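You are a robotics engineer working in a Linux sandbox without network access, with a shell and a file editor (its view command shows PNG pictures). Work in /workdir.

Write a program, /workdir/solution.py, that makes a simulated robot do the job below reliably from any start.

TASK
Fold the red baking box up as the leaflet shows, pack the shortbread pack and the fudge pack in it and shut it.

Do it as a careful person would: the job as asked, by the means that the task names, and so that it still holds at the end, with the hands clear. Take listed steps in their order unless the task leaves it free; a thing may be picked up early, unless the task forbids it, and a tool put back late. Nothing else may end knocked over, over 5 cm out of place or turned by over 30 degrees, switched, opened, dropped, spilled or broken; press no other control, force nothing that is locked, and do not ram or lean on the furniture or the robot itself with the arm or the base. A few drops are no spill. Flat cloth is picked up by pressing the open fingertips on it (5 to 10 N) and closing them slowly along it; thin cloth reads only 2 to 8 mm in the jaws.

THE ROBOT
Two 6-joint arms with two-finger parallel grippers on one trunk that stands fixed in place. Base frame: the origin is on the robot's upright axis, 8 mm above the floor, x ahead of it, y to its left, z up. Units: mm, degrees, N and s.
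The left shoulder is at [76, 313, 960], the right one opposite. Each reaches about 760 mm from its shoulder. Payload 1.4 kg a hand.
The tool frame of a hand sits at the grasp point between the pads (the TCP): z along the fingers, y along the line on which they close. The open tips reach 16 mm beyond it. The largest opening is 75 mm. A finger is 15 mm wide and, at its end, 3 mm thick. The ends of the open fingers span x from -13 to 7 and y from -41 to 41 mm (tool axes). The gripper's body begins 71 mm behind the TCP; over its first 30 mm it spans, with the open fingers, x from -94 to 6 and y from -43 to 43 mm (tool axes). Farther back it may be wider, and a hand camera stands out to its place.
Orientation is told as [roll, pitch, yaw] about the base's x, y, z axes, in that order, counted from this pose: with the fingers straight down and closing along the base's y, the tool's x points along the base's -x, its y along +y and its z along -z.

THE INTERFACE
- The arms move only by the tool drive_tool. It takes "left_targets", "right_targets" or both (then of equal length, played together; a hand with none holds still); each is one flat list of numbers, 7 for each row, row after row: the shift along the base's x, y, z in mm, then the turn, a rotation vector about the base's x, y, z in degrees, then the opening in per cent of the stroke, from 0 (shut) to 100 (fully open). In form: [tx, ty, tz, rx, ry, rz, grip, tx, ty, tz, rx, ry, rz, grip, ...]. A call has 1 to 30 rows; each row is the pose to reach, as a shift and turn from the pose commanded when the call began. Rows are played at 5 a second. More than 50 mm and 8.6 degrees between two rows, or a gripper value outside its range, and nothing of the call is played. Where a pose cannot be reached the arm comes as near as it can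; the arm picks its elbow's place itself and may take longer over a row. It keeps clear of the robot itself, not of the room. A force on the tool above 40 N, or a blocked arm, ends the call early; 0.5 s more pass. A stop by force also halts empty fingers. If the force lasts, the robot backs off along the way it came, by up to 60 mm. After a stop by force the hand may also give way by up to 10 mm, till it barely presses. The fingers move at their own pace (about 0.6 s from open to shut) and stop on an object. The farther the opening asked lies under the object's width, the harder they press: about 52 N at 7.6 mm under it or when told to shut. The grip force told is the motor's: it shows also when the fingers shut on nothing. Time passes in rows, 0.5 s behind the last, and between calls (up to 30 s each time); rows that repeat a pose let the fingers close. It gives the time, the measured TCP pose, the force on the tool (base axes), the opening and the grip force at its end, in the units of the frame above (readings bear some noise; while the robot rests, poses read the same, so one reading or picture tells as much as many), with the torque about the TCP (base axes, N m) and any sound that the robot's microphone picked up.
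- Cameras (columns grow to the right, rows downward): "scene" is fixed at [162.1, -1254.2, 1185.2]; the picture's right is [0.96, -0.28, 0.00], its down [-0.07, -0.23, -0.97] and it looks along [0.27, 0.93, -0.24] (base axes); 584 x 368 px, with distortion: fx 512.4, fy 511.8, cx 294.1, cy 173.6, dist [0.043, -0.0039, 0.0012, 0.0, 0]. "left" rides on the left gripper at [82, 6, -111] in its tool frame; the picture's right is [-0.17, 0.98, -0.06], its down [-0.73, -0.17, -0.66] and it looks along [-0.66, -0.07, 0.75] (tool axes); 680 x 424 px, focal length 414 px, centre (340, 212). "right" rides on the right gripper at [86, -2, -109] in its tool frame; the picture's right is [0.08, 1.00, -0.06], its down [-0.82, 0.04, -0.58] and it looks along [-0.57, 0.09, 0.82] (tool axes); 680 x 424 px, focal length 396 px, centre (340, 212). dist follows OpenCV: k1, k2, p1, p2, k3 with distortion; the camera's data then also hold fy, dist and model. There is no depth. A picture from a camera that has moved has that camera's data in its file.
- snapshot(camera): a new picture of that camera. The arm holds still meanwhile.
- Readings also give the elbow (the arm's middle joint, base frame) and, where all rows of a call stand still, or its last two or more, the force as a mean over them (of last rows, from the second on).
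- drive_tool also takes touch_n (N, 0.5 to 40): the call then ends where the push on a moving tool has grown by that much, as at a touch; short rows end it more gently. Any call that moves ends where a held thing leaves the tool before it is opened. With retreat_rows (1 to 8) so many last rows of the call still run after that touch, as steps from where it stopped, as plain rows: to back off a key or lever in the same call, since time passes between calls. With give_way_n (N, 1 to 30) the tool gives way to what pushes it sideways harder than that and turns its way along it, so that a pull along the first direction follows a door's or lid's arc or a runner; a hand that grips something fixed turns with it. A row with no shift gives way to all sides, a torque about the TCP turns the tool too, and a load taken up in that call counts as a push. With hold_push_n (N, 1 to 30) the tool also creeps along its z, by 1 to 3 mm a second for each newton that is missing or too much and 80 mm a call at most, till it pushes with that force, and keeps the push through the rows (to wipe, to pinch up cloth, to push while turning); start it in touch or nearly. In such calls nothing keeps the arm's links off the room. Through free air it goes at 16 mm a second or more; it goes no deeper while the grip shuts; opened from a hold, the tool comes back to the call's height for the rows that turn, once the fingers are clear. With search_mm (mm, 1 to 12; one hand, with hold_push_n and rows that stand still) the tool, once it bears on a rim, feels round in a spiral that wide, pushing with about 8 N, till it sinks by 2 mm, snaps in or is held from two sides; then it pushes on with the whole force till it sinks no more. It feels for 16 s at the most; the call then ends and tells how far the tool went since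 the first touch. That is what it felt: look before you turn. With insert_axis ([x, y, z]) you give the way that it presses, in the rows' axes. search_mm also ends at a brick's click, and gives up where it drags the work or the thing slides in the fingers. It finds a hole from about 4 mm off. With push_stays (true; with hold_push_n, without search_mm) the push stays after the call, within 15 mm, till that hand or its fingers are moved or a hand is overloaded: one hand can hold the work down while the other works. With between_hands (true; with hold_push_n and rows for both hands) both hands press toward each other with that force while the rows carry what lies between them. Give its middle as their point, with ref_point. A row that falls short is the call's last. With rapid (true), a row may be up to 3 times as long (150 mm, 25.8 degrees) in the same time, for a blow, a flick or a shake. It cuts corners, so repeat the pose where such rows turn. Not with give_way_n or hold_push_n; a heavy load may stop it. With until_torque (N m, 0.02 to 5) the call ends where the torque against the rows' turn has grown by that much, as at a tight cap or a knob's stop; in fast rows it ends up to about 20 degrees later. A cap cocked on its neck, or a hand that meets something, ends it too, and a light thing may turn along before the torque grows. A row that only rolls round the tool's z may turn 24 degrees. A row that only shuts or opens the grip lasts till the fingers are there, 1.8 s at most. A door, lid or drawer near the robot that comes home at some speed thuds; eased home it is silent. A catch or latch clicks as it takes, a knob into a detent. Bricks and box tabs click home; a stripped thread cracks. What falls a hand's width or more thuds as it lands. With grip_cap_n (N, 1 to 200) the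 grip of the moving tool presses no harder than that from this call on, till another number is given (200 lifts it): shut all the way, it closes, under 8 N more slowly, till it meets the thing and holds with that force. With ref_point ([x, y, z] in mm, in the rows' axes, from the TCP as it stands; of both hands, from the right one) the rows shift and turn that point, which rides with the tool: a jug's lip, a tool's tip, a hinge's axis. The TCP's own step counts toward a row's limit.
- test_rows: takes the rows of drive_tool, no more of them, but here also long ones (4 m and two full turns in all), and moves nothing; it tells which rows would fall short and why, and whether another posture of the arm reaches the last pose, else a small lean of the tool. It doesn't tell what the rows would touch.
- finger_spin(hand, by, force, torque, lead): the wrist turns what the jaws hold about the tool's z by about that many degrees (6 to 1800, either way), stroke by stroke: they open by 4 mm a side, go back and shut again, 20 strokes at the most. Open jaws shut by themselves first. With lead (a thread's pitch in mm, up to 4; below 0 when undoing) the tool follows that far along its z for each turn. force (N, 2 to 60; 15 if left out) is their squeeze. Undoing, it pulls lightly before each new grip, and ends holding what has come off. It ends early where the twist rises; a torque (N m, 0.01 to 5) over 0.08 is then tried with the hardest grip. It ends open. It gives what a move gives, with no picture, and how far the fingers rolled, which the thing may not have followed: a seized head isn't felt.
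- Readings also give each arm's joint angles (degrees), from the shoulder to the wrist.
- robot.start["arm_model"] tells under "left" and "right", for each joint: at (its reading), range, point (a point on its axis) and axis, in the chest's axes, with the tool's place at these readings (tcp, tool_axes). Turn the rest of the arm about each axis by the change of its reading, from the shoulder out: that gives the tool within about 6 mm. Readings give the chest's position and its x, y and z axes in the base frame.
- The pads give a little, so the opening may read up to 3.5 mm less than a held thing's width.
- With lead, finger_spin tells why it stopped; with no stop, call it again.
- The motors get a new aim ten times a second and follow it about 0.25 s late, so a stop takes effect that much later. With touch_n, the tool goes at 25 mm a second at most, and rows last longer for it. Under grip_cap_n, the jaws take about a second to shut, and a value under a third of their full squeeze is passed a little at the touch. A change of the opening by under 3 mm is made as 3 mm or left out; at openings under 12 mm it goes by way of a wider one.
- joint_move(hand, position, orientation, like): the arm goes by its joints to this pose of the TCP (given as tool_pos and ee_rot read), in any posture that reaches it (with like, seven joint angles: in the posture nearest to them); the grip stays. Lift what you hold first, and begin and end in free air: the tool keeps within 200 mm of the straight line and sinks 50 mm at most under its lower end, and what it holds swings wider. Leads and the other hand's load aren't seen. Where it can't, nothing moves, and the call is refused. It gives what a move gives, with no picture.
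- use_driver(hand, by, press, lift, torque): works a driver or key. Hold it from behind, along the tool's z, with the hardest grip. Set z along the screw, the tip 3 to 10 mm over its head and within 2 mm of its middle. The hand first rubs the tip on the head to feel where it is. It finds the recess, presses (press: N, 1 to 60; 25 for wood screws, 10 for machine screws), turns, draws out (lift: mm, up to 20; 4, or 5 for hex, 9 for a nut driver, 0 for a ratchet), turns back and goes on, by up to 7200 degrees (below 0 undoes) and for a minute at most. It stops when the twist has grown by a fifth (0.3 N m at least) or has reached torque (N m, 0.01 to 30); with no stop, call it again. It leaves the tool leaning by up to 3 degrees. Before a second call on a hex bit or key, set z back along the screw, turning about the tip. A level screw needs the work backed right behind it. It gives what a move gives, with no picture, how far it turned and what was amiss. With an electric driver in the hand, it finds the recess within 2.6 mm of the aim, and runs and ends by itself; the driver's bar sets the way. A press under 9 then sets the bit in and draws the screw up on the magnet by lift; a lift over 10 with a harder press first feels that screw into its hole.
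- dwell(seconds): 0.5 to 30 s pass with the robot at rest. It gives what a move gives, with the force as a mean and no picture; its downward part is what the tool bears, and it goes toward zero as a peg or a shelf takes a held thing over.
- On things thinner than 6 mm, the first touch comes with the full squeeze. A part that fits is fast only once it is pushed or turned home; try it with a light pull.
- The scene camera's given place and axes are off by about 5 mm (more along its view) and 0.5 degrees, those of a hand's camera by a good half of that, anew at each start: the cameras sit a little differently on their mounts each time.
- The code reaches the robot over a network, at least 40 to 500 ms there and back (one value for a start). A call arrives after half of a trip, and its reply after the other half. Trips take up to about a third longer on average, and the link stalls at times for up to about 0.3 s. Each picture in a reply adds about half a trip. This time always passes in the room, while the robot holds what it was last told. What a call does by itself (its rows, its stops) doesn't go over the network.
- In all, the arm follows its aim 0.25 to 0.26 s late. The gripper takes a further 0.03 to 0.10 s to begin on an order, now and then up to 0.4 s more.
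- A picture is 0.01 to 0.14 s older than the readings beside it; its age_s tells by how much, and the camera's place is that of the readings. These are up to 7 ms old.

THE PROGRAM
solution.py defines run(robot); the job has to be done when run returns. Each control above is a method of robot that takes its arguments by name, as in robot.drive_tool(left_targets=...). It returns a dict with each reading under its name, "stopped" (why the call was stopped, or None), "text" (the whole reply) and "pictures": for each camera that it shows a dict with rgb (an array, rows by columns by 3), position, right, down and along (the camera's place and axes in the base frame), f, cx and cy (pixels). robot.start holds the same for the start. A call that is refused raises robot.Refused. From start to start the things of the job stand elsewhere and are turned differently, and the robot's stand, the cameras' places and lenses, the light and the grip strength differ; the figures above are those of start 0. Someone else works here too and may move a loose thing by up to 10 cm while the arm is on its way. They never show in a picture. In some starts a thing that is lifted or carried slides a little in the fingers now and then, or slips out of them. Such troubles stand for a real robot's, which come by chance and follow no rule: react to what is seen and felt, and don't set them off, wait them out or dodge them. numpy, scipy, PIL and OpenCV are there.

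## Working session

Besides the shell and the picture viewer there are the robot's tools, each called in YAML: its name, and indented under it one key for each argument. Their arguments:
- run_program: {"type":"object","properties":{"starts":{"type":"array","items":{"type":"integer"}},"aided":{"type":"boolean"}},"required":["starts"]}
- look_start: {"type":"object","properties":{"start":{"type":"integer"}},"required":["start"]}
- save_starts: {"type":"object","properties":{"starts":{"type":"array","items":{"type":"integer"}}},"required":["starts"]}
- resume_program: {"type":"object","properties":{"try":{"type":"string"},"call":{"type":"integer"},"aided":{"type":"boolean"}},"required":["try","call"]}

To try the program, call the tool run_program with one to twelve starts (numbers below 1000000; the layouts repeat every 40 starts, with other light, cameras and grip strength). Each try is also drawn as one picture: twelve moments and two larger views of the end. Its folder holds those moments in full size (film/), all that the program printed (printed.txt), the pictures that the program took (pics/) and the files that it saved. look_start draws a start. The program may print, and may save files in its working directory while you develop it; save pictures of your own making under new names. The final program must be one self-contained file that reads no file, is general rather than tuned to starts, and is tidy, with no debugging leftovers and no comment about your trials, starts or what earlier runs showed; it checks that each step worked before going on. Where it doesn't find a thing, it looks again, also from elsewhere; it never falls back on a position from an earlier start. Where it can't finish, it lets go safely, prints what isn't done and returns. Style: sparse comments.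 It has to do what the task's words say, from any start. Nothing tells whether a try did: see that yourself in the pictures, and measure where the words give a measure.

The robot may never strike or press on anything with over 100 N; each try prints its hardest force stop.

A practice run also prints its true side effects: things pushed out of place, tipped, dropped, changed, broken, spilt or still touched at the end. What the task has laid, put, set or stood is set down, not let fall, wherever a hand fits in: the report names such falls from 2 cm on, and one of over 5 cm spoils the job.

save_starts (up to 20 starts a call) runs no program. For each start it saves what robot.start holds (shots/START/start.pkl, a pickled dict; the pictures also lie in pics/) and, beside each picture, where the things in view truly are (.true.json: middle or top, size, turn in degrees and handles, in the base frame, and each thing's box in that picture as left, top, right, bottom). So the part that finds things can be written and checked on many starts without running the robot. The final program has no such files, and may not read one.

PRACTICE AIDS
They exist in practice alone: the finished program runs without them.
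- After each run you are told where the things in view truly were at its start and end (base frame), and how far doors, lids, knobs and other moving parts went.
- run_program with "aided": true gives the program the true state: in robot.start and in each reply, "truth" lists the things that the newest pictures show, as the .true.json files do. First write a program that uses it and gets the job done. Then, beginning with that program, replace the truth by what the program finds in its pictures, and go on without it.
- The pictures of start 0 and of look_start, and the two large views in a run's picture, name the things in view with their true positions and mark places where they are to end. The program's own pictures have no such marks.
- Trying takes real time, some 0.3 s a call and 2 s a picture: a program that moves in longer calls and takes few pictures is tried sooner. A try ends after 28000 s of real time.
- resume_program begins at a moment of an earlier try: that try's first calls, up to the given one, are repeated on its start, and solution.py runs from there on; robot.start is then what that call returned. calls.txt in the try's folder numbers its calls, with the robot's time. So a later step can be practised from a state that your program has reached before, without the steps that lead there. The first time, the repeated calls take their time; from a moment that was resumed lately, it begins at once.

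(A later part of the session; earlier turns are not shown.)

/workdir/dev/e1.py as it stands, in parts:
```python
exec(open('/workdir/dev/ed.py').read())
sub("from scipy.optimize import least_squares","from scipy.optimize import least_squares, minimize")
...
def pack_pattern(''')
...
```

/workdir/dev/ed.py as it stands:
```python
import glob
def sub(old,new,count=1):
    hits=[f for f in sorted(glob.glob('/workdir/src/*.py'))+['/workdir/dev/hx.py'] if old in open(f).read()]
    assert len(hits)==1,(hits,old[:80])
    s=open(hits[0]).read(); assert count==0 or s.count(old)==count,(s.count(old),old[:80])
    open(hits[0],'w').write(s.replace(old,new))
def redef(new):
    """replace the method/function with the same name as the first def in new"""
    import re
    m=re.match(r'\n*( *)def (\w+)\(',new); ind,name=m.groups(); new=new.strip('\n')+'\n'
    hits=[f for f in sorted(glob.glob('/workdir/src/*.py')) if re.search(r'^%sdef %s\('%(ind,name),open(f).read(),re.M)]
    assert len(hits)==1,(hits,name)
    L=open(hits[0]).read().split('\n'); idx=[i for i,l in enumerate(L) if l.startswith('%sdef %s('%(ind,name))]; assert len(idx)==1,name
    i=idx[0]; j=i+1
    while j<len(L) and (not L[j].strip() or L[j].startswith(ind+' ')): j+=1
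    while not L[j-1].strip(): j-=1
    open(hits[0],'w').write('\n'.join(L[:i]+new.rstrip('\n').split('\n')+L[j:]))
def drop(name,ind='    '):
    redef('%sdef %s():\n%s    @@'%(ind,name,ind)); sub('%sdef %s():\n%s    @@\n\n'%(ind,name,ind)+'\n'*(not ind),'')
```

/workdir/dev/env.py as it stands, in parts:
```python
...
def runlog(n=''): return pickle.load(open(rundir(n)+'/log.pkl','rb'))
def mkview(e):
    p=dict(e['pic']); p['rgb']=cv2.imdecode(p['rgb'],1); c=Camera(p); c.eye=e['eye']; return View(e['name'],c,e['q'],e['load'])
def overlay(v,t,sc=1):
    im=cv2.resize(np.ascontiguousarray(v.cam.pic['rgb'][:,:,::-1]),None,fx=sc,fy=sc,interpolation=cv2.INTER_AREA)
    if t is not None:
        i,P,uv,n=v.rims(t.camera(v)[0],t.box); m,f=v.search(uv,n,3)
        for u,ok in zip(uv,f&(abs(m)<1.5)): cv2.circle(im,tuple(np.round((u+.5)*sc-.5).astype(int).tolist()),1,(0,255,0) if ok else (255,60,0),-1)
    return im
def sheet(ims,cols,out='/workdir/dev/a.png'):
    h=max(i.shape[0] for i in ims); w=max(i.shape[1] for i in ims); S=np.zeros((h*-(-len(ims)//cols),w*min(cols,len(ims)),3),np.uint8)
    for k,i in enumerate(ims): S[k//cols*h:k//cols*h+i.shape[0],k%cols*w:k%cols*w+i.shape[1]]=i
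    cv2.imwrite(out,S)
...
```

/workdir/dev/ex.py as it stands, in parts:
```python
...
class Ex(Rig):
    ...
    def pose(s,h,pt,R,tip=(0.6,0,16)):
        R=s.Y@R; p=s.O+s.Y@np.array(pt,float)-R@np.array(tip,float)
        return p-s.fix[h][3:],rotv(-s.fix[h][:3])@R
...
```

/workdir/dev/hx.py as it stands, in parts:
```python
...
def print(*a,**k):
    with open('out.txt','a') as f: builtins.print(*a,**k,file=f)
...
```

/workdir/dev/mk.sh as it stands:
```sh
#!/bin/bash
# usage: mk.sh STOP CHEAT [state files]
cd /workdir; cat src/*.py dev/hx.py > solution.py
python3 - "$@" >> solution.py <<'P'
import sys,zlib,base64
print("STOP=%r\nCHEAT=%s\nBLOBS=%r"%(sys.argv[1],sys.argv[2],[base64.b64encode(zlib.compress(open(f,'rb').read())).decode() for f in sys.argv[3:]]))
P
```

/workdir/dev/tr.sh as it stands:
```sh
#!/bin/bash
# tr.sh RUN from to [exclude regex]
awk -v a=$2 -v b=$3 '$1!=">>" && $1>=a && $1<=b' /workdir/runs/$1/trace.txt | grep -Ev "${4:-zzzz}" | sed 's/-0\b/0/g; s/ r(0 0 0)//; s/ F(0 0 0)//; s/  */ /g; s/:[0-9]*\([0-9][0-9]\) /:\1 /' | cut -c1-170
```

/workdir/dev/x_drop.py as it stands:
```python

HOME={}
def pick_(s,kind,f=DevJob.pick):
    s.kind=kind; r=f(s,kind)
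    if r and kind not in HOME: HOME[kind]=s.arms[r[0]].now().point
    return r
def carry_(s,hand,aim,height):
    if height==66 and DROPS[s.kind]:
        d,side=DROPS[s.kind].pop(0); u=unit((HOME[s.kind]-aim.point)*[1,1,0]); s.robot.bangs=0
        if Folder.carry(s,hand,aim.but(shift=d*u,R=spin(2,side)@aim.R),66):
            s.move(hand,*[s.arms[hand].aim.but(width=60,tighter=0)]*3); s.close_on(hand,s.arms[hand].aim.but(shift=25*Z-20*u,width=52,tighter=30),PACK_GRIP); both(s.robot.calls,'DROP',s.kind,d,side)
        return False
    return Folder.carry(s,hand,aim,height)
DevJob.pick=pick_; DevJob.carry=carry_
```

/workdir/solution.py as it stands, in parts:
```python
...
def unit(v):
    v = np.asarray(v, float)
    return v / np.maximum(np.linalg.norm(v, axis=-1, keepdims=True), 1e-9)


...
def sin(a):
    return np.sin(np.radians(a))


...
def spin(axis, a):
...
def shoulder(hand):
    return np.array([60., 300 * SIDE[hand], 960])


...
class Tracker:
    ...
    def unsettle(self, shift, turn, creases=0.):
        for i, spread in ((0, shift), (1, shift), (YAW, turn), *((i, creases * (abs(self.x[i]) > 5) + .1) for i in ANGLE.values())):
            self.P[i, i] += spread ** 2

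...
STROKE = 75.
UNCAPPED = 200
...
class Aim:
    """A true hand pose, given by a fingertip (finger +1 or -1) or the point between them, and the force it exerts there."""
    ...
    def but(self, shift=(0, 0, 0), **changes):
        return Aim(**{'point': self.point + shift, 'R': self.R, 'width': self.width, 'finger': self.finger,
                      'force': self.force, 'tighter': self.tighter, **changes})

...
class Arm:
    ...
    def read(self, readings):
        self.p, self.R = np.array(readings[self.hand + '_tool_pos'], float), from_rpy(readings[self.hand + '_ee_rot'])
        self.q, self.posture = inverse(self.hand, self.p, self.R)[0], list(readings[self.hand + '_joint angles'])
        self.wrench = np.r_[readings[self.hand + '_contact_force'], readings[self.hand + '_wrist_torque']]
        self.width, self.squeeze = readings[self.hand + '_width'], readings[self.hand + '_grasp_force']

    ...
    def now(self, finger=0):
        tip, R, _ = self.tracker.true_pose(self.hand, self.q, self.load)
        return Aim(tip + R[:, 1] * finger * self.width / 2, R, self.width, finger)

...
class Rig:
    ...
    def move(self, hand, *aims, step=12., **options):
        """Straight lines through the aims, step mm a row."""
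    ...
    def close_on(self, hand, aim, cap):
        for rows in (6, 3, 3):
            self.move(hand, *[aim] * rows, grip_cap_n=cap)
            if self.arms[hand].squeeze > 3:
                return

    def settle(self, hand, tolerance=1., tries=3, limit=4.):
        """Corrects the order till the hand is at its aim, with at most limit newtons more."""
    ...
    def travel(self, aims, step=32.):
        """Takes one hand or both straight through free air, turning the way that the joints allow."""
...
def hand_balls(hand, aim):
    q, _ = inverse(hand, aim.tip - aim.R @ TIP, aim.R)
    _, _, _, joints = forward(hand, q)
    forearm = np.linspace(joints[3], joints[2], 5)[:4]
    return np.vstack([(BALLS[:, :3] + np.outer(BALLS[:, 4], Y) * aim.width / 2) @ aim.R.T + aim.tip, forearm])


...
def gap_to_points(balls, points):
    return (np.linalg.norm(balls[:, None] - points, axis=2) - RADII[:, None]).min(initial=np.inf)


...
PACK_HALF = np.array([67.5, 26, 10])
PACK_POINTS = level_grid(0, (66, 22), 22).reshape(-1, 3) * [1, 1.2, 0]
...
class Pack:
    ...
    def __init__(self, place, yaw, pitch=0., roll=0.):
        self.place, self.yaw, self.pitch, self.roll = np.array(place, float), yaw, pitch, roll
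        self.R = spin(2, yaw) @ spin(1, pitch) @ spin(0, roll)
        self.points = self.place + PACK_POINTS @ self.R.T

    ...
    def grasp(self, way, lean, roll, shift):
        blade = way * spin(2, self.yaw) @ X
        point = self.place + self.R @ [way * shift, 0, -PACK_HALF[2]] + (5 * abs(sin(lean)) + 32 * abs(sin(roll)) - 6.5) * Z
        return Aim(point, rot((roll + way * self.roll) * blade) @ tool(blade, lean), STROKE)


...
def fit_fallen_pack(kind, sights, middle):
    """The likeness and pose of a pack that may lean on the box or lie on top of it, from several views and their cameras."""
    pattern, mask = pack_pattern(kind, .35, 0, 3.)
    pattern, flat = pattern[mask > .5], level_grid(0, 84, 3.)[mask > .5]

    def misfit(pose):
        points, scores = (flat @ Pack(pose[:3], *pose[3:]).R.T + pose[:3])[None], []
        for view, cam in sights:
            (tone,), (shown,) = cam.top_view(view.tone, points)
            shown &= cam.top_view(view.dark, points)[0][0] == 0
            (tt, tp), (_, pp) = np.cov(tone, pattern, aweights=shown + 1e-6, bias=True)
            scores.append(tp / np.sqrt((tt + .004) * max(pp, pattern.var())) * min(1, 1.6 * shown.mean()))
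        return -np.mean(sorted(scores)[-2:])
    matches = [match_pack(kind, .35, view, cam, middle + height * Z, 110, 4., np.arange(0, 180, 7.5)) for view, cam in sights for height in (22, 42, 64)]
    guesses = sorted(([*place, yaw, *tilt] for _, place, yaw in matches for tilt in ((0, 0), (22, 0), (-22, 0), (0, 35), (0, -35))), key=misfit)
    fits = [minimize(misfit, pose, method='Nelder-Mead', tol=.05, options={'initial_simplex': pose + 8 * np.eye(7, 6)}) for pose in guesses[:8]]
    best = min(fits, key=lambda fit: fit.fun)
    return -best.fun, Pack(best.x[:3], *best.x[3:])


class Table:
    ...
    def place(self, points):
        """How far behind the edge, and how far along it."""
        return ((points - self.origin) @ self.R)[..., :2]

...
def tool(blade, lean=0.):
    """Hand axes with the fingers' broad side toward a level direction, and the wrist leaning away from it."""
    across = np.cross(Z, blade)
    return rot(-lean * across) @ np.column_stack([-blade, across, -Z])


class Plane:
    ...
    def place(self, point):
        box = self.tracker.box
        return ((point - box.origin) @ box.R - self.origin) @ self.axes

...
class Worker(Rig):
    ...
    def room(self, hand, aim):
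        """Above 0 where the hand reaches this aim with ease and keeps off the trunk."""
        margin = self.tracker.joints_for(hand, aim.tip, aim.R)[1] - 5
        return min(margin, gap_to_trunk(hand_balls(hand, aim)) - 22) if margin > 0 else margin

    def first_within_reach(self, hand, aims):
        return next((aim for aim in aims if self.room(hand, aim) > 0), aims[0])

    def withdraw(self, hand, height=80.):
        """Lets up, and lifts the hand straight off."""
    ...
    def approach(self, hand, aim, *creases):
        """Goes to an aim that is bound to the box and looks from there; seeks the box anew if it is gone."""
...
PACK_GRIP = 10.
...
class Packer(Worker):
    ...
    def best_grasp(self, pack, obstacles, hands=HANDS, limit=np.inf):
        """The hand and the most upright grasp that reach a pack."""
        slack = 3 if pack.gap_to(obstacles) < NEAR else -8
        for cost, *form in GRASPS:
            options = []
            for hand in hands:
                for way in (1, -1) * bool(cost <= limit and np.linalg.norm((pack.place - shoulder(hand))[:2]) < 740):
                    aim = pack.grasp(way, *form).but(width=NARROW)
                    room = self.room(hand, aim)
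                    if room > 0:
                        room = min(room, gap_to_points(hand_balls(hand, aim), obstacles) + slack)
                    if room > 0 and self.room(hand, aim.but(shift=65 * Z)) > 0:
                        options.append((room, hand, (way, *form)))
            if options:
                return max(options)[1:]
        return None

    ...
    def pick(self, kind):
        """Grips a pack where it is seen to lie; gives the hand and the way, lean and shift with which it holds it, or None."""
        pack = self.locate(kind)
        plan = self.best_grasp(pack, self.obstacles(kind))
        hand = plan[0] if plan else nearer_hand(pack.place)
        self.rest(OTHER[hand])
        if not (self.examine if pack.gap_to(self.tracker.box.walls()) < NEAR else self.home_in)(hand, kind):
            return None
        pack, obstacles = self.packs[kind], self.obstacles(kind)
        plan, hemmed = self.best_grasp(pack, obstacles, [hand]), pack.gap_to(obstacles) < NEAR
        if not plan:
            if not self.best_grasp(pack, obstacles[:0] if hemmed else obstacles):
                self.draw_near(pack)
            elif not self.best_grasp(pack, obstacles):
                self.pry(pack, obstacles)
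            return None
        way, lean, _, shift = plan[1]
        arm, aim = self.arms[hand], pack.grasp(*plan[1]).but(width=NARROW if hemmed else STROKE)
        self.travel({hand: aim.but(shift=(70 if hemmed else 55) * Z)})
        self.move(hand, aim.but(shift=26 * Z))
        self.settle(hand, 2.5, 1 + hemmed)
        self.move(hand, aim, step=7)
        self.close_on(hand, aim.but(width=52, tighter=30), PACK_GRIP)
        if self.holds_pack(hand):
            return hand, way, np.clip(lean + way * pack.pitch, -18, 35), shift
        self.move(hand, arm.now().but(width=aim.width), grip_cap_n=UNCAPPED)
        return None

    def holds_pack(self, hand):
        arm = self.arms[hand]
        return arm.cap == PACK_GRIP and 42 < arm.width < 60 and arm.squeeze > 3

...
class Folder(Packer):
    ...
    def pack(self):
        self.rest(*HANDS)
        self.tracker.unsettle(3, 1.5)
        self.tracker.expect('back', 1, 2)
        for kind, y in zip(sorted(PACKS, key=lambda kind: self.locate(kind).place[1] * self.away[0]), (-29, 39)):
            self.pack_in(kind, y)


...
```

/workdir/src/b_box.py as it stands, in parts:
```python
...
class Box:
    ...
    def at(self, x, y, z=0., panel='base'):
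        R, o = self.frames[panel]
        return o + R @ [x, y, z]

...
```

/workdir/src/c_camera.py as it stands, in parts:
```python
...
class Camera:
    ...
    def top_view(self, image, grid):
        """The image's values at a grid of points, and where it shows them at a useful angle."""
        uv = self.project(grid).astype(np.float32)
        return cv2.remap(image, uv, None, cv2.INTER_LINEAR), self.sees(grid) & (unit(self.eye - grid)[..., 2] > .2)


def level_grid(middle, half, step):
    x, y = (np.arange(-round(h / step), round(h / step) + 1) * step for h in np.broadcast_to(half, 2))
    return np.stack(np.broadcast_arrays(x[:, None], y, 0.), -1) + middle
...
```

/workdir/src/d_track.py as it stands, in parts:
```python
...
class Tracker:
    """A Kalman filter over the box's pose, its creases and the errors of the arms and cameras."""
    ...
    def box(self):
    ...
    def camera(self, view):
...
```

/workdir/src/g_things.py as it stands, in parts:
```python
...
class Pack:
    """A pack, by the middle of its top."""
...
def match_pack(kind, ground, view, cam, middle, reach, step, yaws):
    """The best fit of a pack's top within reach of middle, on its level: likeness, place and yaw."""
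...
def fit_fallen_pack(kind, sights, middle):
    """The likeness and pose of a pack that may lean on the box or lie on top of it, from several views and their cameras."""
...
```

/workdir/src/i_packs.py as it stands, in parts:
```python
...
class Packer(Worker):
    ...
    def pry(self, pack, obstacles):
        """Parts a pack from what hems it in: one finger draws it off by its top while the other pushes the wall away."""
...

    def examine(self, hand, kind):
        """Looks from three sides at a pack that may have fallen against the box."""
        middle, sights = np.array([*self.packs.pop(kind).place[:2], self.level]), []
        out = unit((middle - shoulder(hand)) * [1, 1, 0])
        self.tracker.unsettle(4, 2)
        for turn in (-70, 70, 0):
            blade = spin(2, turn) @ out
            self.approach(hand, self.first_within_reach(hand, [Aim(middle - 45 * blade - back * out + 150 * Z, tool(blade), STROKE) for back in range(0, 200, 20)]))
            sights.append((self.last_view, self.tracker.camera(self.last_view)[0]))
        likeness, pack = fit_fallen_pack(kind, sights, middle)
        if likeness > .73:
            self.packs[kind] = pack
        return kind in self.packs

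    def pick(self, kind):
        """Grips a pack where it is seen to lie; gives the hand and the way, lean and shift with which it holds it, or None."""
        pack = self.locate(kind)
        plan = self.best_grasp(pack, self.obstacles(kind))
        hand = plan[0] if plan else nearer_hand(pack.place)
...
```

View /workdir/dev/a.png

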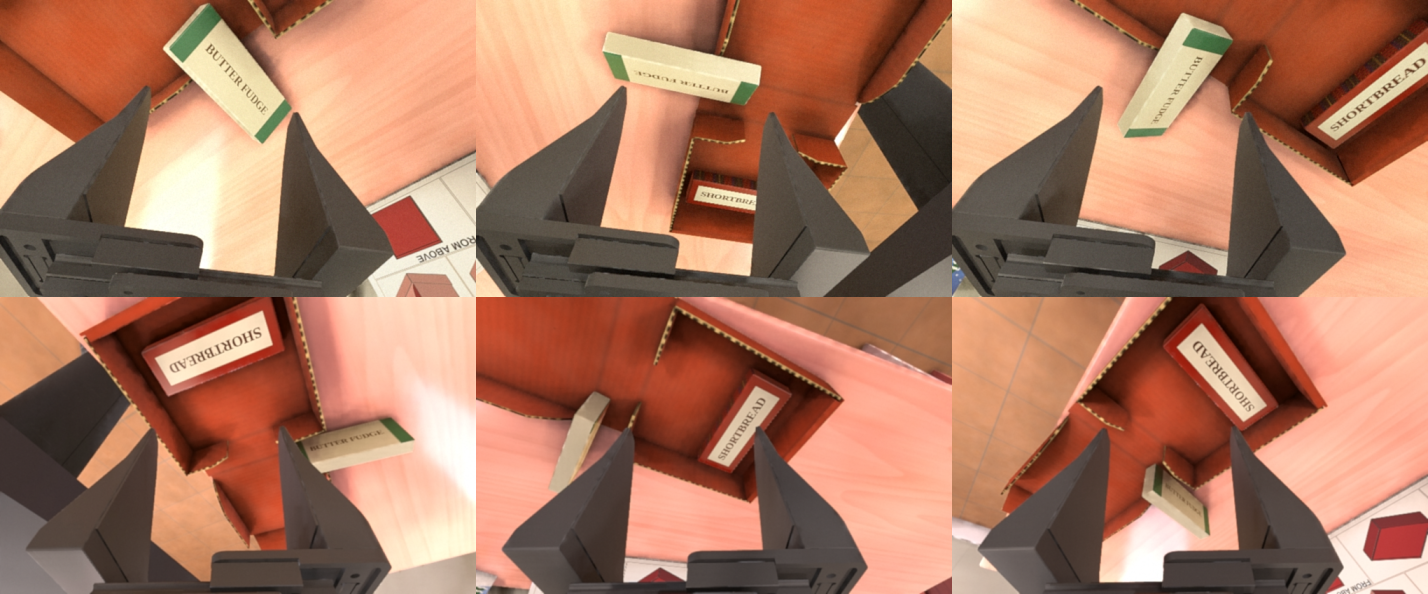

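```bash
cd /workdir && sed -n 1,140p src/b_box.py
```

```text
# ---------------------------------------------------------------- the box

def both_halves(half):
    return half + [(-x, y) for x, y in half[::-1]]


def blank_panels():
    """name: parent, a point of the crease, the way out across it, outline. The lid lies toward +y."""
    panels = {
        'base': (None, None, None, both_halves([(86.5, -91.6), (86.5, 91.6)])),
        'front': ('base', (0, -91.6), (0, -1), both_halves([(87.8, -139.6), (87.8, -91.6)])),
        'rim': ('front', (0, -139.6), (0, -1), both_halves([(84, -146.5), (84, -139.6)])),
        'inner': ('rim', (0, -146.5), (0, -1), both_halves([(30, -190.8), (32, -193.8), (65, -193.8), (67, -190.8), (80.9, -190.8), (83.6, -146.5)])),
        'back': ('base', (0, 91.6), (0, 1), both_halves([(86.4, 91.6), (86.4, 139.7)])),
        'lid': ('back', (0, 139.7), (0, 1), both_halves([(82, 139.7), (82, 312.5)])),
        'flap': ('lid', (0, 312.5), (0, 1), both_halves([(77.3, 312.5), (65.4, 352.2)]))}
    for s, side in ((-1, 'left'), (1, 'right')):
        for name, parent, point, out, outline in (
                ('side', 'base', (86.5, 0), (1, 0), [(86.5, -88.1), (134.2, -88.1), (134.2, 88.1), (86.5, 88.1)]),
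                ('front ear', side + ' side', (111, -88.1), (0, -1), [(89.3, -146.6), (122.3, -146.6), (132.3, -126.8), (132.3, -88.1), (89.3, -88.1)]),
                ('back ear', side + ' side', (111, 88.1), (0, 1), [(89.3, 88.1), (132.3, 88.1), (132.3, 124.2), (122.2, 144.2), (89.3, 144.2)]),
                ('wing', 'lid', (82, 240), (1, 0), [(82, 146), (93, 149.4), (104.4, 160.3), (113.5, 174.3), (121.7, 190.5), (121.7, 290.5), (82, 306.1)])):
            panels[f'{side} {name}'] = (parent, (s * point[0], point[1]), (s * out[0], out[1]), [(s * x, y) for x, y in outline[::s]])
    return panels


PANELS = blank_panels()
CREASES = list(PANELS)[1:]
SLOTS = [[(s * x, y) for x, y in [(31, -86), (31, -81.4), (66.5, -81.4), (66.5, -86)][::s]] for s in (-1, 1)]
HALF_CARD = 1.5


def label_blank():
    labels = np.full((2400, 1200), -1, np.int8)
    for value, outline in [(i, panel[3]) for i, panel in enumerate(PANELS.values())] + [(-1, slot) for slot in SLOTS]:
        cv2.fillPoly(labels, [np.round((np.array(outline) + [150, 220]) * 4).astype(np.int32)], value)
    return labels


LABELS = label_blank()


def panel_at(flat):
    return LABELS[np.clip((flat[..., 1] + 220) * 4 + .5, 0, 2399).astype(int), np.clip((flat[..., 0] + 150) * 4 + .5, 0, 1199).astype(int)]


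def edge_samples(outline, step=4.):
    points, normals = [], []
    corners = np.c_[outline, np.zeros(len(outline))]
    for a, b in zip(corners, np.roll(corners, -1, 0)):
        length = np.linalg.norm(b - a)
        if length > 8:
            for s in np.linspace(3, length - 3, int(length / step)):
                points.append(a + (b - a) * s / length)
                normals.append(np.cross(b - a, Z) / length)
    return np.reshape(points, (-1, 3)), np.reshape(normals, (-1, 3))


def blank_edges():
    parts = [(i, *edge_samples(panel[3])) for i, panel in enumerate(PANELS.values())] + [(0, *edge_samples(slot)) for slot in SLOTS]
    return np.concatenate([[i] * len(p) for i, p, _ in parts]), np.vstack([p for _, p, _ in parts]), np.vstack([n for _, _, n in parts])


EDGE_PANEL, EDGE_POINT, EDGE_NORMAL = blank_edges()
EDGE_CUT = panel_at(EDGE_POINT + .7 * EDGE_NORMAL) < 0


def hangs_on(name, crease):
    return name is not None and (name == crease or hangs_on(PANELS[name][0], crease))


HANGS = np.array([[hangs_on(name, crease) for crease in CREASES] for name in PANELS])


class Box:
    """The box at a pose (origin in the middle of the base's card) with given crease angles."""

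    def __init__(self, origin, R, angles):
        self.origin, self.R, self.angle = np.array(origin, float), R, dict(angles)
        self.frames = {'base': (R, self.origin)}
        for name in CREASES:
            parent, point, out, _ = PANELS[name]
            point = np.array([*point, 0.])
            fold = spin(1, -out[0] * self.angle[name]) if out[0] else spin(0, out[1] * self.angle[name])
            Rp, op = self.frames[parent]
            self.frames[name] = (Rp @ fold, op + Rp @ (point - fold @ point))

    @property
    def yaw(self):
        return atan2(self.R[1, 0], self.R[0, 0])

    def folded(self, angles):
        return Box(self.origin, self.R, {**self.angle, **angles})

    def placed(self, x, y, yaw):
        return Box([x, y, self.origin[2]], spin(2, yaw), self.angle)

    def at(self, x, y, z=0., panel='base'):
        R, o = self.frames[panel]
        return o + R @ [x, y, z]

    def crease(self, name):
        """Its middle, the way out across it in the parent's plane, and its axis."""
        parent, point, out, _ = PANELS[name]
        R = self.frames[parent][0]
        return self.at(*point, panel=parent), R @ [*out, 0], R @ [out[1], -out[0], 0]

    def first_hit(self, eye, points):
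        """How far along each ray from eye to points (1: at the point) the first card face lies."""
        nearest = np.full(len(points), np.inf)
        for i, (R, o) in enumerate(self.frames.values()):
            e, d = (eye - o) @ R, (points - eye) @ R
            t = (np.sign(e[2]) * HALF_CARD - e[2]) / np.where(abs(d[:, 2]) < 1e-6, 1e-6, d[:, 2])
            hit = (t > 0) & (panel_at(e + d * t[:, None]) == i)
            nearest = np.where(hit, np.minimum(nearest, t), nearest)
        return nearest

    def edges(self, eye):
        """Samples along the rims of the faces turned to the eye: points, outward normals, face normals."""
        R, o = (np.array(v)[EDGE_PANEL] for v in zip(*self.frames.values()))
        points = np.einsum('nij,nj->ni', R, EDGE_POINT) + o
        face = R[:, :, 2] * np.sign(((eye - points) * R[:, :, 2]).sum(1))[:, None]
        return points + HALF_CARD * face, np.einsum('nij,nj->ni', R, EDGE_NORMAL), face

    def walls(self):
        """Points on the panels that stand up."""
        points = np.vstack([self.edges(self.origin)[0] - depth * Z for depth in (0, 12, 24)])
        return points[points[:, 2] > self.origin[2] + 10]

    def shadow(self, eye, half, step):
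        """What the box covers of its level as seen from eye, on a grid about its origin."""
        n = round(half / step)
        cover = np.zeros((2 * n + 1, 2 * n + 1), np.uint8)
        for (R, o), panel in zip(self.frames.values(), PANELS.values()):
            rays = np.array(panel[3]) @ R[:, :2].T + o - eye
            spots = eye - self.origin + rays * (self.origin[2] - eye[2]) / np.minimum(rays[:, 2:], -20)
            cv2.fillPoly(cover, [np.round((spots[:, 1::-1] / step + n) * 8).astype(np.int32)], 1, shift=3)
        return cover
```

```bash
cd /workdir && python3 - <<'E'
exec(open('dev/ed.py').read())
sub("for depth in (0, 12, 24)])","for depth in (0, 9, 18, 27, 36)])")
sub("""point = self.place + self.R @ [way * shift, 0, -PACK_HALF[2]] + (5 * abs(sin(lean)) + 32 * abs(sin(roll)) - 6.5) * Z""",
    """point = self.place + self.R @ [way * shift, 0, 5 * abs(sin(lean)) + 32 * abs(sin(roll)) - 16.5]""")
sub("""                        room = min(room, gap_to_points(hand_balls(hand, aim), obstacles) + slack)
                    if room > 0 and self.room(hand, aim.but(shift=65 * Z)) > 0:""",
"""                        room = min(room, *(gap_to_points(hand_balls(hand, aim) + rise * pack.up, obstacles) + slack for rise in (0, 20)))
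                    if room > 0 and self.room(hand, aim.but(shift=65 * pack.up)) > 0:""")
sub("""        self.points = self.place + PACK_POINTS @ self.R.T""","""        self.points, self.up = self.place + PACK_POINTS @ self.R.T, self.R[:, 2]""")
sub("""        self.travel({hand: aim.but(shift=(70 if hemmed else 55) * Z)})
        self.move(hand, aim.but(shift=26 * Z))
        self.settle(hand, 2.5, 1 + hemmed)
        self.move(hand, aim, step=7)
        self.close_on(hand, aim.but(width=52, tighter=30), PACK_GRIP)
        if self.holds_pack(hand):
            return hand, way, np.clip(lean + way * pack.pitch, -18, 35), shift
        self.move(hand, arm.now().but(width=aim.width), grip_cap_n=UNCAPPED)
""","""        self.travel({hand: aim.but(shift=(70 if hemmed else 55) * pack.up)})
        self.move(hand, aim.but(shift=26 * pack.up))
        self.settle(hand, 2.5, 1 + hemmed)
        self.move(hand, aim, step=7)
        if (arm.now().point - aim.point) @ pack.up < 11:
            self.close_on(hand, aim.but(width=52, tighter=30), PACK_GRIP)
        if self.holds_pack(hand):
            return hand, way, np.clip(lean + way * pack.pitch, -18, 35), shift
        self.move(hand, arm.now().but(width=aim.width), aim.but(shift=40 * pack.up), grip_cap_n=UNCAPPED)
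""")
E
dev/mk.sh none 0 runs/082_start88/state_pack_378.pkl; cat dev/x_drop.py >> solution.py; echo "DROPS={'shortbread':[(94,0)],'fudge':[(162,20),(37,5),(63,8)]}" >> solution.py
```

```text
(no output)
```

resume_program:
  try: "082_start88"
  call: 378
  aided: true

```text
start 88: the program ran to its end; ended at 884 s after 148 calls; force stops 0; side effects: none; picture: runs/087_start88/film.png
truly, at the start (base frame, mm): red baking box middle [533.0, 206.0, 749.0], turned 156.0 degrees; shortbread pack middle [423.0, 441.0, 758.0], turned -175.0 degrees; red baking box inside top [532.0, 204.0, 751.0], turned 156.0 degrees; fudge pack middle [613.0, -307.0, 758.0], turned -61.0 degrees; red baking box right lid wing middle [346.0, 38.0, 749.0], turned to 0.0 degrees (shut 90.0, open 0.0); red baking box right back ear middle [385.0, 146.0, 749.0], turned to 0.0 degrees (shut 90.0, open 0.0); red baking box right side middle [432.0, 251.0, 749.0], turned to 0.0 degrees (shut 90.0, open 0.0); red baking box lid flap middle [396.0, -97.0, 749.0], turned to 0.0 degrees (shut 90.0, open 0.0); red baking box lid middle [439.0, 0.0, 749.0], turned to 0.0 degrees (shut 90.0, open 0.0); red baking box right front ear middle [481.0, 358.0, 749.0], turned to -0.0 degrees (shut 90.0, open 0.0); red baking box back wall middle [485.0, 100.0, 749.0], turned to -0.0 degrees (shut 90.0, open 0.0); red baking box left lid wing middle [530.0, -45.0, 749.0], turned to 0.0 degrees (shut 90.0, open 0.0); red baking box front wall middle [581.0, 311.0, 749.0], turned to -0.0 degrees (shut 90.0, open 0.0); red baking box wall top middle [592.0, 336.0, 749.0], turned to -0.0 degrees (shut 90.0, open 0.0); red baking box inner wall middle [603.0, 360.0, 749.0],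 turned to 0.0 degrees (shut 90.0, open 0.0); red baking box left back ear middle [586.0, 55.0, 749.0], turned to 0.0 degrees (shut 90.0, open 0.0)
truly, at the end (base frame, mm): red baking box middle [386.0, 3.0, 749.0], turned 168.0 degrees; shortbread pack middle [395.0, 29.0, 761.0], turned 169.0 degrees; red baking box inside top [385.0, 1.0, 751.0], turned 168.0 degrees; fudge pack middle [491.0, -54.0, 792.0], turned 168.0 degrees; red baking box lid flap middle [319.0, -312.0, 767.0], turned to 60.2 degrees (shut 90.0, open 0.0); red baking box left lid wing middle [418.0, -238.0, 769.0], turned to 92.6 degrees (shut 90.0, open 0.0); red baking box lid middle [339.0, -218.0, 750.0], turned to -0.9 degrees (shut 90.0, open 0.0); red baking box right lid wing middle [259.0, -205.0, 769.0], turned to 92.7 degrees (shut 90.0, open 0.0); red baking box wall top middle [404.0, 90.0, 797.0], turned to 89.7 degrees (shut 90.0, open 0.0); red baking box back wall middle [362.0, -110.0, 750.0], turned to 0.8 degrees (shut 90.0, open 0.0); red baking box front wall middle [405.0, 93.0, 774.0], turned to 89.4 degrees (shut 90.0, open 0.0); red baking box left back ear middle [425.0, -97.0, 773.0], turned to 86.9 degrees (shut 90.0, open 0.0); red baking box inner wall middle [403.0, 86.0, 774.0], turned to 89.5 degrees (shut 90.0, open 0.0); red baking box right back ear middle [308.0, -76.0, 773.0], turned to 79.0 degrees (shut 90.0, open 0.0); red baking box right side middle [301.0, 21.0, 774.0], turned to 90.3 degrees (shut 90.0, open 0.0)
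truly, parts that move: red baking box right lid wing turns from 90 (shut) to 0 (open) degrees: 0 at the start, 0 to 92.8 on the way, 92.7 at the end; red baking box right back ear turns from 90 (shut) to 0 (open) degrees: 0 at the start, 0 to 90.8 on the way, 79 at the end; red baking box right side turns from 90 (shut) to 0 (open) degrees: 0 at the start, 0 to 90.3 on the way, 90.3 at the end; red baking box lid flap turns from 90 (shut) to 0 (open) degrees: 0 at the start, 0 to 60.2 on the way, 60.2 at the end; red baking box lid turns from 90 (shut) to 0 (open) degrees: 0 at the start, -1.2 to 0 on the way, -0.9 at the end; red baking box right front ear turns from 90 (shut) to 0 (open) degrees: -0 at the start, -0 to 90.9 on the way, 89.6 at the end; red baking box back wall turns from 90 (shut) to 0 (open) degrees: -0 at the start, -0 to 1.1 on the way, 0.8 at the end; red baking box left lid wing turns from 90 (shut) to 0 (open) degrees: 0 at the start, 0 to 92.8 on the way, 92.6 at the end
```

```bash
cd /workdir && cat $(ls -d runs/* | tail -1)/out.txt
```

```text
384 look#0 l home_in:1251 LOST (2 1 -0 -0)
382 pick shortbread ('l', 1, 0, 0)
394 DROP shortbread 94 0
402 look#3 l examine:1263 LOST (5 6 -0 -0)
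394 examine shortbread (1 -125 9 0) (2 -125 9 179 -1 -1)
394 pick shortbread None
412 examine shortbread (19 -146 9 2) (19 -147 8 1 -3 -1)
412 pick shortbread ('l', 1, -2, 0)
382 pack_in (-3 -26 12 1)
441 pick fudge ('r', 1, -9, 0)
457 DROP fudge 162 20
457 examine fudge (-161 130 9 28) (-161 131 7 28 1 1)
457 pick fudge ('r', 1, 10, 0)
474 DROP fudge 37 5
474 examine fudge (-32 64 43 15) (-32 64 39 16 -22 -18)
474 pick fudge ('r', 1, -18, 0)
489 DROP fudge 63 8
489 examine fudge (-115 34 43 0) False
489 pick fudge None
500 spot#24 fudge locate:1187 NONE (491 -54 792)
505 spot#27 fudge locate:1187 NONE (491 -54 792)
509 spot#30 fudge locate:1187 NONE (491 -54 792)
513 spot#33 fudge locate:1187 NONE (491 -54 792)
517 spot#36 fudge locate:1187 NONE (491 -54 792)
522 spot#39 fudge locate:1187 NONE (491 -54 792)
526 spot#42 fudge locate:1187 NONE (491 -54 792)
FAILED 526 pack the fudge pack is not to be seen
```

```bash
cd /workdir && export OMP_NUM_THREADS=1 && dev/tr.sh 087_start88 394 416; python3 - <<'E'
exec(open('dev/env.py').read())
L=runlog('087')
sheet([overlay(mkview(L[i]),None,.7) for i in (1,2,3,19,20,21)],3)
for i in (21,): print(L[i]['truth']['fudge pack'])
E
```

```text
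394 close_on:27 l (1 -102 97) e(0 1 1) F(0 0 1) |4 w21/0 
396 travel:62 l (-2 -149 147) e(2 -2 -1) F(0 0 1) |5 w75/0 
397 look#1 l examine:63 (4 7 0 -1)
399 travel:62 l (35 -64 147) e(1 1 -1) |7 w75/0 dB(4 7 0 -1)
400 look#2 l examine:63 (5 6 0 0)
401 travel:62 l (45 -117 146) e(1 0 -2) F(0 0 2) |2 w75/0 
403 withdraw:99 l (46 -118 216) e(2 -2 -2) F(0 0 2) |8 w75/0 
404 look#4 l seek_box:55 (3 0 0 -1)
405 travel:62 l (45 -116 147) e(0 0 -2) F(0 0 1) |4 w75/0 dB(3 0 0 -1)
406 look#5 l examine:63 (2 -2 0 0)
407 travel:62 l (19 -128 77) e(1 -1 -1) F(0 0 1) |3 w63/0 dB(2 -2 0 0)
408 pick:89 l (20 -125 43) e(3 0 9) F(-1 1 -5) |9 w63/0 
409 settle:43 l (20 -125 43) e(3 1 8) r(1 -1 0) F(-2 2 -11) |15 w63/0 RFE=91 LFE=91
410 settle:43 l (21 -125 43) e(3 1 8) r(1 -1 0) F(-3 3 -15) |19 w63/0 
411 pick:91 l (6 -104 40) e(-11 21 31) r(8 2 -1) F(-5 4 -28) |26 w63/2 dB(-8 17 0 -1)
412 pick:96 l (10 -126 35) e(-8 0 -13) r(-1 2 0) F(0 0 1) |3 w63/0 RFE=90 LFE=90 dB(-10 20 0 -2)
413 withdraw:99 l (19 -127 78) e(1 -1 -1) F(0 0 1) |2 w63/0 
415 travel:62 l (0 -170 147) e(0 1 -1) |2 w75/0 
416 look#6 l examine:63 (4 26 0 0)
{'name': 'fudge pack', 'centre': [491.0, -54.0, 792.0], 'size': [135.0, 52.0, 20.0], 'yaw': 168.0, 'tilt': 32, 'foot_top_z': [748.0, 837.0]}
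```

View /workdir/dev/a.png

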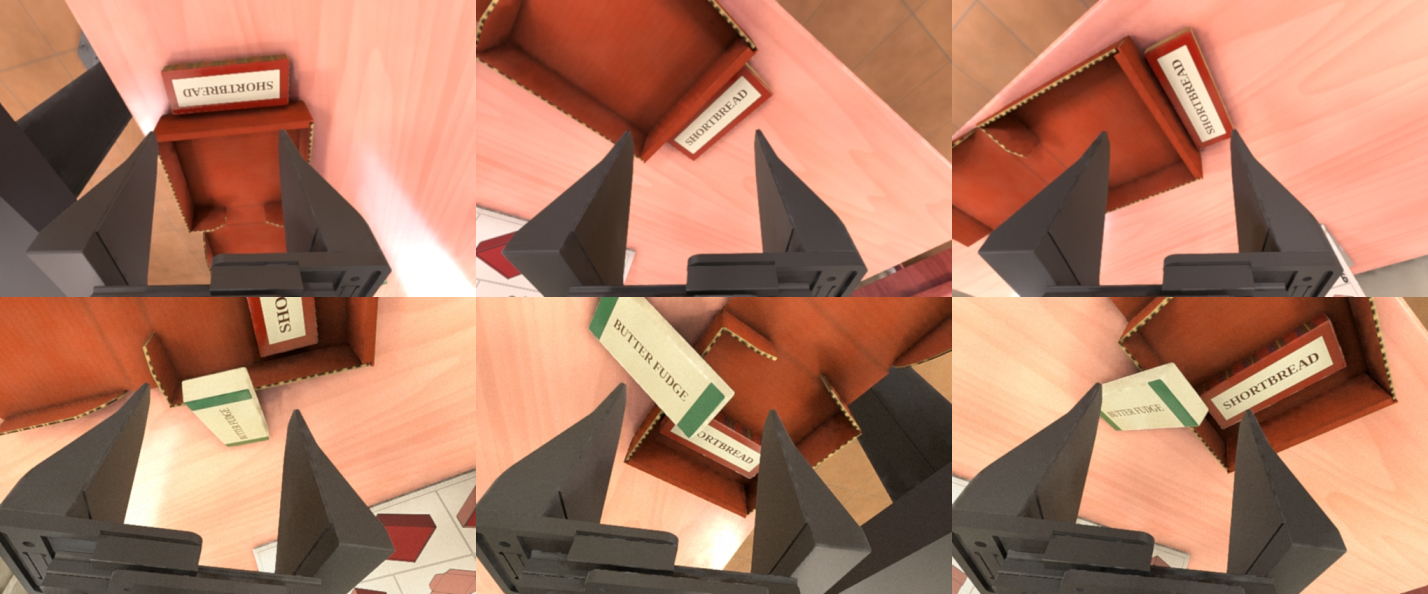

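```bash
cd /workdir && export OMP_NUM_THREADS=1 && cat > dev/t5.py <<'E'
exec(open('dev/env.py').read())
import time
def sights(L,ids):
    t=Tracker(); out=[]
    for i in ids:
        t.x=L[i]['post'].copy(); v=mkview(L[i]); out.append((v,t.camera(v)[0]))
    return out,t
if __name__=='__main__':
    L=runlog('087'); S,t=sights(L,(19,20,21)); T=L[21]['truth']['fudge pack']; print(T)
    for m in (t.box.at(-20,75),t.box.at(-50,70),t.box.at(-115,34)):
        t0=time.time(); l,p=fit_fallen_pack('fudge',S,m); print(m,round(l,2),p.place-10*p.up,np.array([p.yaw,p.pitch,p.roll]),time.time()-t0)
        for v,c in S: print('  ',[(round(a,2),b.round(),y) for a,b,y in (match_pack('fudge',.35,v,c,m+h*Z,110,4.,np.arange(0,180,7.5)) for h in (22,42,64))])
E
python3 dev/t5.py | sed 's/np.float..//g; s/array//g'; dev/tr.sh 087_start88 484 497
```

```text
{'name': 'fudge pack', 'centre': [491.0, -54.0, 792.0], 'size': [135.0, 52.0, 20.0], 'yaw': 168.0, 'tilt': 32, 'foot_top_z': [748.0, 837.0]}
[394.2 -74.8 749.4] 0.46 [397.  -22.4 816.5] [161.3   5.6  -4. ] 1.8438124656677246
   [((0.38), ([410., -23., 771.]), (157.5)), ((0.4), ([ 374., -167.,  791.]), (7.5)), ((0.42), ([ 366., -155.,  813.]), (7.5))]
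   [((0.55), ([490., -47., 771.]), (157.5)), ((0.54), ([490., -55., 791.]), (157.5)), ((0.52), ([390., -11., 813.]), (165.0))]
   [((0.45), ([354., -15., 771.]), (75.0)), ((0.45), ([362., -31., 791.]), (82.5)), ((0.44), ([362., -47., 813.]), (82.5))]
[424.6 -76.2 749.4] 0.56 [502.4 -70.5 814.8] [153.1  -4.1 -27.2] 2.2299253940582275
   [((0.38), ([ 381., -176.,  771.]), (7.5)), ((0.41), ([ 373., -164.,  791.]), (7.5)), ((0.43), ([ 365., -148.,  813.]), (7.5))]
   [((0.56), ([489., -44., 771.]), (157.5)), ((0.54), ([489., -52., 791.]), (157.5)), ((0.53), ([393.,  -8., 813.]), (165.0))]
   [((0.47), ([533., -60., 771.]), (157.5)), ((0.51), ([525., -68., 791.]), (157.5)), ((0.52), ([513., -72., 813.]), (157.5))]
[495.7 -54.7 749.4] 0.56 [502.3 -68.4 811.4] [154.2  -6.  -29.1] 2.220167636871338
   [((0.39), ([544., -63., 771.]), (172.5)), ((0.39), ([420., -27., 791.]), (157.5)), ((0.4), ([520., -47., 813.]), (0.0))]
   [((0.54), ([488., -47., 771.]), (157.5)), ((0.53), ([492., -55., 791.]), (157.5)), ((0.54), ([392., -11., 813.]), (165.0))]
   [((0.48), ([532., -63., 771.]), (157.5)), ((0.51), ([524., -67., 791.]), (157.5)), ((0.52), ([512., -71., 813.]), (157.5))]
484 pick:91 r (-31 64 38) e(3 -1 2) F(0 0 -1) |2 w63/0 
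485 close_on:27 r (-31 66 38) e(2 1 2) r(1 0 0) F(0 0 -1) |2 w53/9 LBE=88 LS=90
486 withdraw:99 r (-32 66 59) e(1 1 -10) r(1 -1 0) F(0 0 2) |4 w53/9 
487 travel:62 r (-85 51 55) e(-35 -26 -18) r(-6 8 0) F(0 0 2) |7 w53/9 
488 lay:35 r (-83 51 63) e(-32 -25 -10) r(-6 8 0) |2 w60/0 
489 close_on:27 r (-73 34 76) e(-39 -30 -21) r(-7 9 0) F(0 0 2) |3 w53/8 
490 travel:62 r (-33 15 145) e(0 0 -3) F(0 0 1) |6 w75/0 
491 look#19 r examine:63 (3 1 0 0) RFE=109/90
493 travel:62 r (-95 77 146) e(-1 0 -2) |11 w75/0 
494 look#20 r examine:63 (4 0 0 0) RFE=109/90
495 travel:62 r (-42 65 146) e(1 -1 -3) F(0 0 1) |9 w75/0 
496 look#21 r examine:63 (4 1 0 0) RFE=109/90
497 travel:62 l (225 -420 233) e(1 0 0) F(0 0 1) |2 w0/41 
497 travel:62 r (31 478 231) e(1 -2 -2) r(0 -1 0) |6 w17/0 
```

```bash
cd /workdir && export OMP_NUM_THREADS=1 && cat > dev/t6.py <<'E'
__name__='x'; exec(open('dev/t5.py').read())
def fit(kind,sights,middle,tilts,n,per):
    pattern, mask = pack_pattern(kind, .35, 0, 3.)
    pattern, flat = pattern[mask > .5], level_grid(0, 84, 3.)[mask > .5]
    def misfit(pose):
        points, scores = (flat @ Pack(pose[:3], *pose[3:]).R.T + pose[:3])[None], []
        for view, cam in sights:
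            (tone,), (shown,) = cam.top_view(view.tone, points)
            shown &= cam.top_view(view.dark, points)[0][0] == 0
            (tt, tp), (_, pp) = np.cov(tone, pattern, aweights=shown + 1e-6, bias=True)
            scores.append(tp / np.sqrt((tt + .004) * max(pp, pattern.var())) * min(1, 1.6 * shown.mean()))
        return -np.mean(sorted(scores)[-2:])
    if tilts is None: guesses=[middle]
    else:
        matches = [match_pack(kind, .35, view, cam, middle + height * Z, 120, 4., np.arange(0, 180, 7.5)) for view, cam in sights for height in (22, 42, 64)]
        if per: guesses=[g for tilt in tilts for g in sorted(([*place, yaw+dy, *tilt] for _, place, yaw in matches for dy in (-10,0,10)),key=misfit)[:n]]
        else: guesses = sorted(([*place, yaw+dy, *tilt] for _, place, yaw in matches for tilt in tilts for dy in (-10,0,10)), key=misfit)[:n]
    fits = [minimize(misfit, pose, method='Nelder-Mead', tol=.05, options={'initial_simplex': pose + 8 * np.eye(7, 6)}) for pose in guesses]
    best = min(fits, key=lambda fit: fit.fun)
    return -best.fun, Pack(best.x[:3], *best.x[3:])
L=runlog('087'); S,t=sights(L,(19,20,21))
def show(r): l,p=r; print(round(l,2),p.place-10*p.up,np.array([p.yaw,p.pitch,p.roll]))
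for s in (32,-32): show(fit('fudge',S,np.array([496,-55,800,168,s,0.]),None,0,0))
for tl in (22,30):
  for n,per in ((8,0),(2,1)): show(fit('fudge',S,t.box.at(-73,34),((0,0),(tl,0),(-tl,0),(0,35),(0,-35)),n,per))
E
python3 dev/t6.py
```

```text
0.41 [497.7 -80.9 826.7] [136.5  42.1   3.6]
0.74 [495.  -55.  791.6] [168.  -32.4  -0.2]
0.47 [458.7  70.  751.4] [ 65.4   1.8 -17.2]
0.48 [393.4 -27.5 829.4] [168.2  -6.4   3.9]
0.47 [458.7  70.  751.4] [ 65.4   1.8 -17.2]
0.71 [494.4 -55.3 790.2] [168.4 -33.   -8.4]
```

```bash
cd /workdir && export OMP_NUM_THREADS=1 && python3 - <<'E'
exec(open('dev/ed.py').read())
sub("""    matches = [match_pack(kind, .35, view, cam, middle + height * Z, 110, 4., np.arange(0, 180, 7.5)) for view, cam in sights for height in (22, 42, 64)]
    guesses = sorted(([*place, yaw, *tilt] for _, place, yaw in matches for tilt in ((0, 0), (22, 0), (-22, 0), (0, 35), (0, -35))), key=misfit)
    fits = [minimize(misfit, pose, method='Nelder-Mead', tol=.05, options={'initial_simplex': pose + 8 * np.eye(7, 6)}) for pose in guesses[:8]]
    best = min(fits, key=lambda fit: fit.fun)
    return -best.fun, Pack(best.x[:3], *best.x[3:])
""","""
    def refined(pose):
        return minimize(misfit, pose, method='Nelder-Mead', tol=.05, options={'initial_simplex': pose + 8 * np.eye(7, 6)}).x
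    matches = [match_pack(kind, .35, view, cam, middle + height * Z, 110, 4., np.arange(0, 180, 7.5)) for view, cam in sights for height in (22, 42, 64)]
    fits = []
    for tilt in ((0, 0), (30, 0), (-30, 0), (0, 35), (0, -35)):
        fits += map(refined, sorted(([*place, yaw + turn, *tilt] for _, place, yaw in matches for turn in (-10, 0, 10)), key=misfit)[:4])
    best = refined(min(fits, key=misfit))
    return -misfit(best), Pack(best[:3], *best[3:])
""")
redef('''
    def examine(self, hand, kind):
        """Looks from three sides at a pack that may have fallen against the box."""
        pack = self.packs.pop(kind)
        self.tracker.unsettle(6, 3)
        for turns in ((-70, 70, 0), (-90, 90, 40), (90, -90, -40)):
            middle, sights = np.array([*pack.place[:2], self.level]), []
            out = unit((middle - shoulder(hand)) * [1, 1, 0])
            for blade in (spin(2, turn) @ out for turn in turns):
                aims = [Aim(middle - 45 * blade - back * out + 150 * Z, tool(blade), STROKE) for back in range(0, 200, 20)]
                self.approach(hand, self.first_within_reach(hand, aims))
                sights.append((self.last_view, self.tracker.camera(self.last_view)[0]))
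            likeness, pack = fit_fallen_pack(kind, sights, middle)
            if likeness > .7:
                self.packs[kind] = pack
                return True
        return False
''')
sub("""        self.move(hand, aim, step=7)
        if (arm.now().point - aim.point) @ pack.up < 11:
            self.close_on(hand, aim.but(width=52, tighter=30), PACK_GRIP)
        if self.holds_pack(hand):
            return hand, way, np.clip(lean + way * pack.pitch, -18, 35), shift
        self.move(hand, arm.now().but(width=aim.width), aim.but(shift=40 * pack.up), grip_cap_n=UNCAPPED)
        return None
""","""        if (arm.now().point - aim.point) @ pack.up < 32:
            self.move(hand, aim, step=7)
        if (arm.now().point - aim.point) @ pack.up < 11:
            self.close_on(hand, aim.but(width=52, tighter=30), PACK_GRIP)
        if self.holds_pack(hand):
            self.withdraw(hand, 110 * hemmed)
            return hand, way, np.clip(lean + way * pack.pitch, -18, 35), shift
        arm.extra = np.zeros(6)
        self.move(hand, arm.now().but(width=aim.width), aim.but(shift=50 * pack.up), grip_cap_n=UNCAPPED)
        if hemmed and pack.up[2] > .98:
            self.pry(pack, obstacles)
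        return None
""")
E
python3 dev/t5.py | grep -v "^  "; sed -n '/def pry/,/unsettle/p' src/i_packs.py
dev/mk.sh none 0 runs/082_start88/state_pack_378.pkl; cat dev/x_drop.py >> solution.py; echo "DROPS={'shortbread':[(94,0)],'fudge':[(150,10),(37,5),(63,8)]}" >> solution.py
```

```text
{'name': 'fudge pack', 'centre': [491.0, -54.0, 792.0], 'size': [135.0, 52.0, 20.0], 'yaw': 168.0, 'tilt': 32, 'foot_top_z': [748.0, 837.0]}
[394.2 -74.8 749.4] 0.74 [495.  -54.9 791.4] [168.  -32.5  -0.4] 4.634907484054565
[424.6 -76.2 749.4] 0.74 [495.  -55.2 791.4] [168.  -32.5  -0.6] 4.815309047698975
[495.7 -54.7 749.4] 0.72 [494.5 -56.3 791.7] [169.  -32.8  -3.8] 4.974278211593628
    def pry(self, pack, obstacles):
        """Parts a pack from what hems it in: one finger draws it off by its top while the other pushes the wall away."""
        hand, box = nearer_hand(pack.place), self.tracker.box
        toward = unit((min(obstacles - pack.place, key=np.linalg.norm) @ box.R) * [1, 1, 0])
        blade = max((np.cross(toward, s * Z) for s in (1, -1)), key=lambda blade: box.R @ blade @ (pack.place - shoulder(hand)))
        middle = (pack.place - box.origin) @ box.R
        at, top = Plane(self.tracker, middle, toward, blade, 10), middle[2]
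        self.go(hand, at(0, 90, 12))
        self.move(hand, at(0, top + 10, 12))
        self.move(hand, at(0, top, 12), at(0, top, 12, press=5), at(-8, top, 12, 54, -1, -1, 5), at(-8, top + 5, 12, 44, -1), step=4)
        self.tracker.unsettle(10, 3)
```

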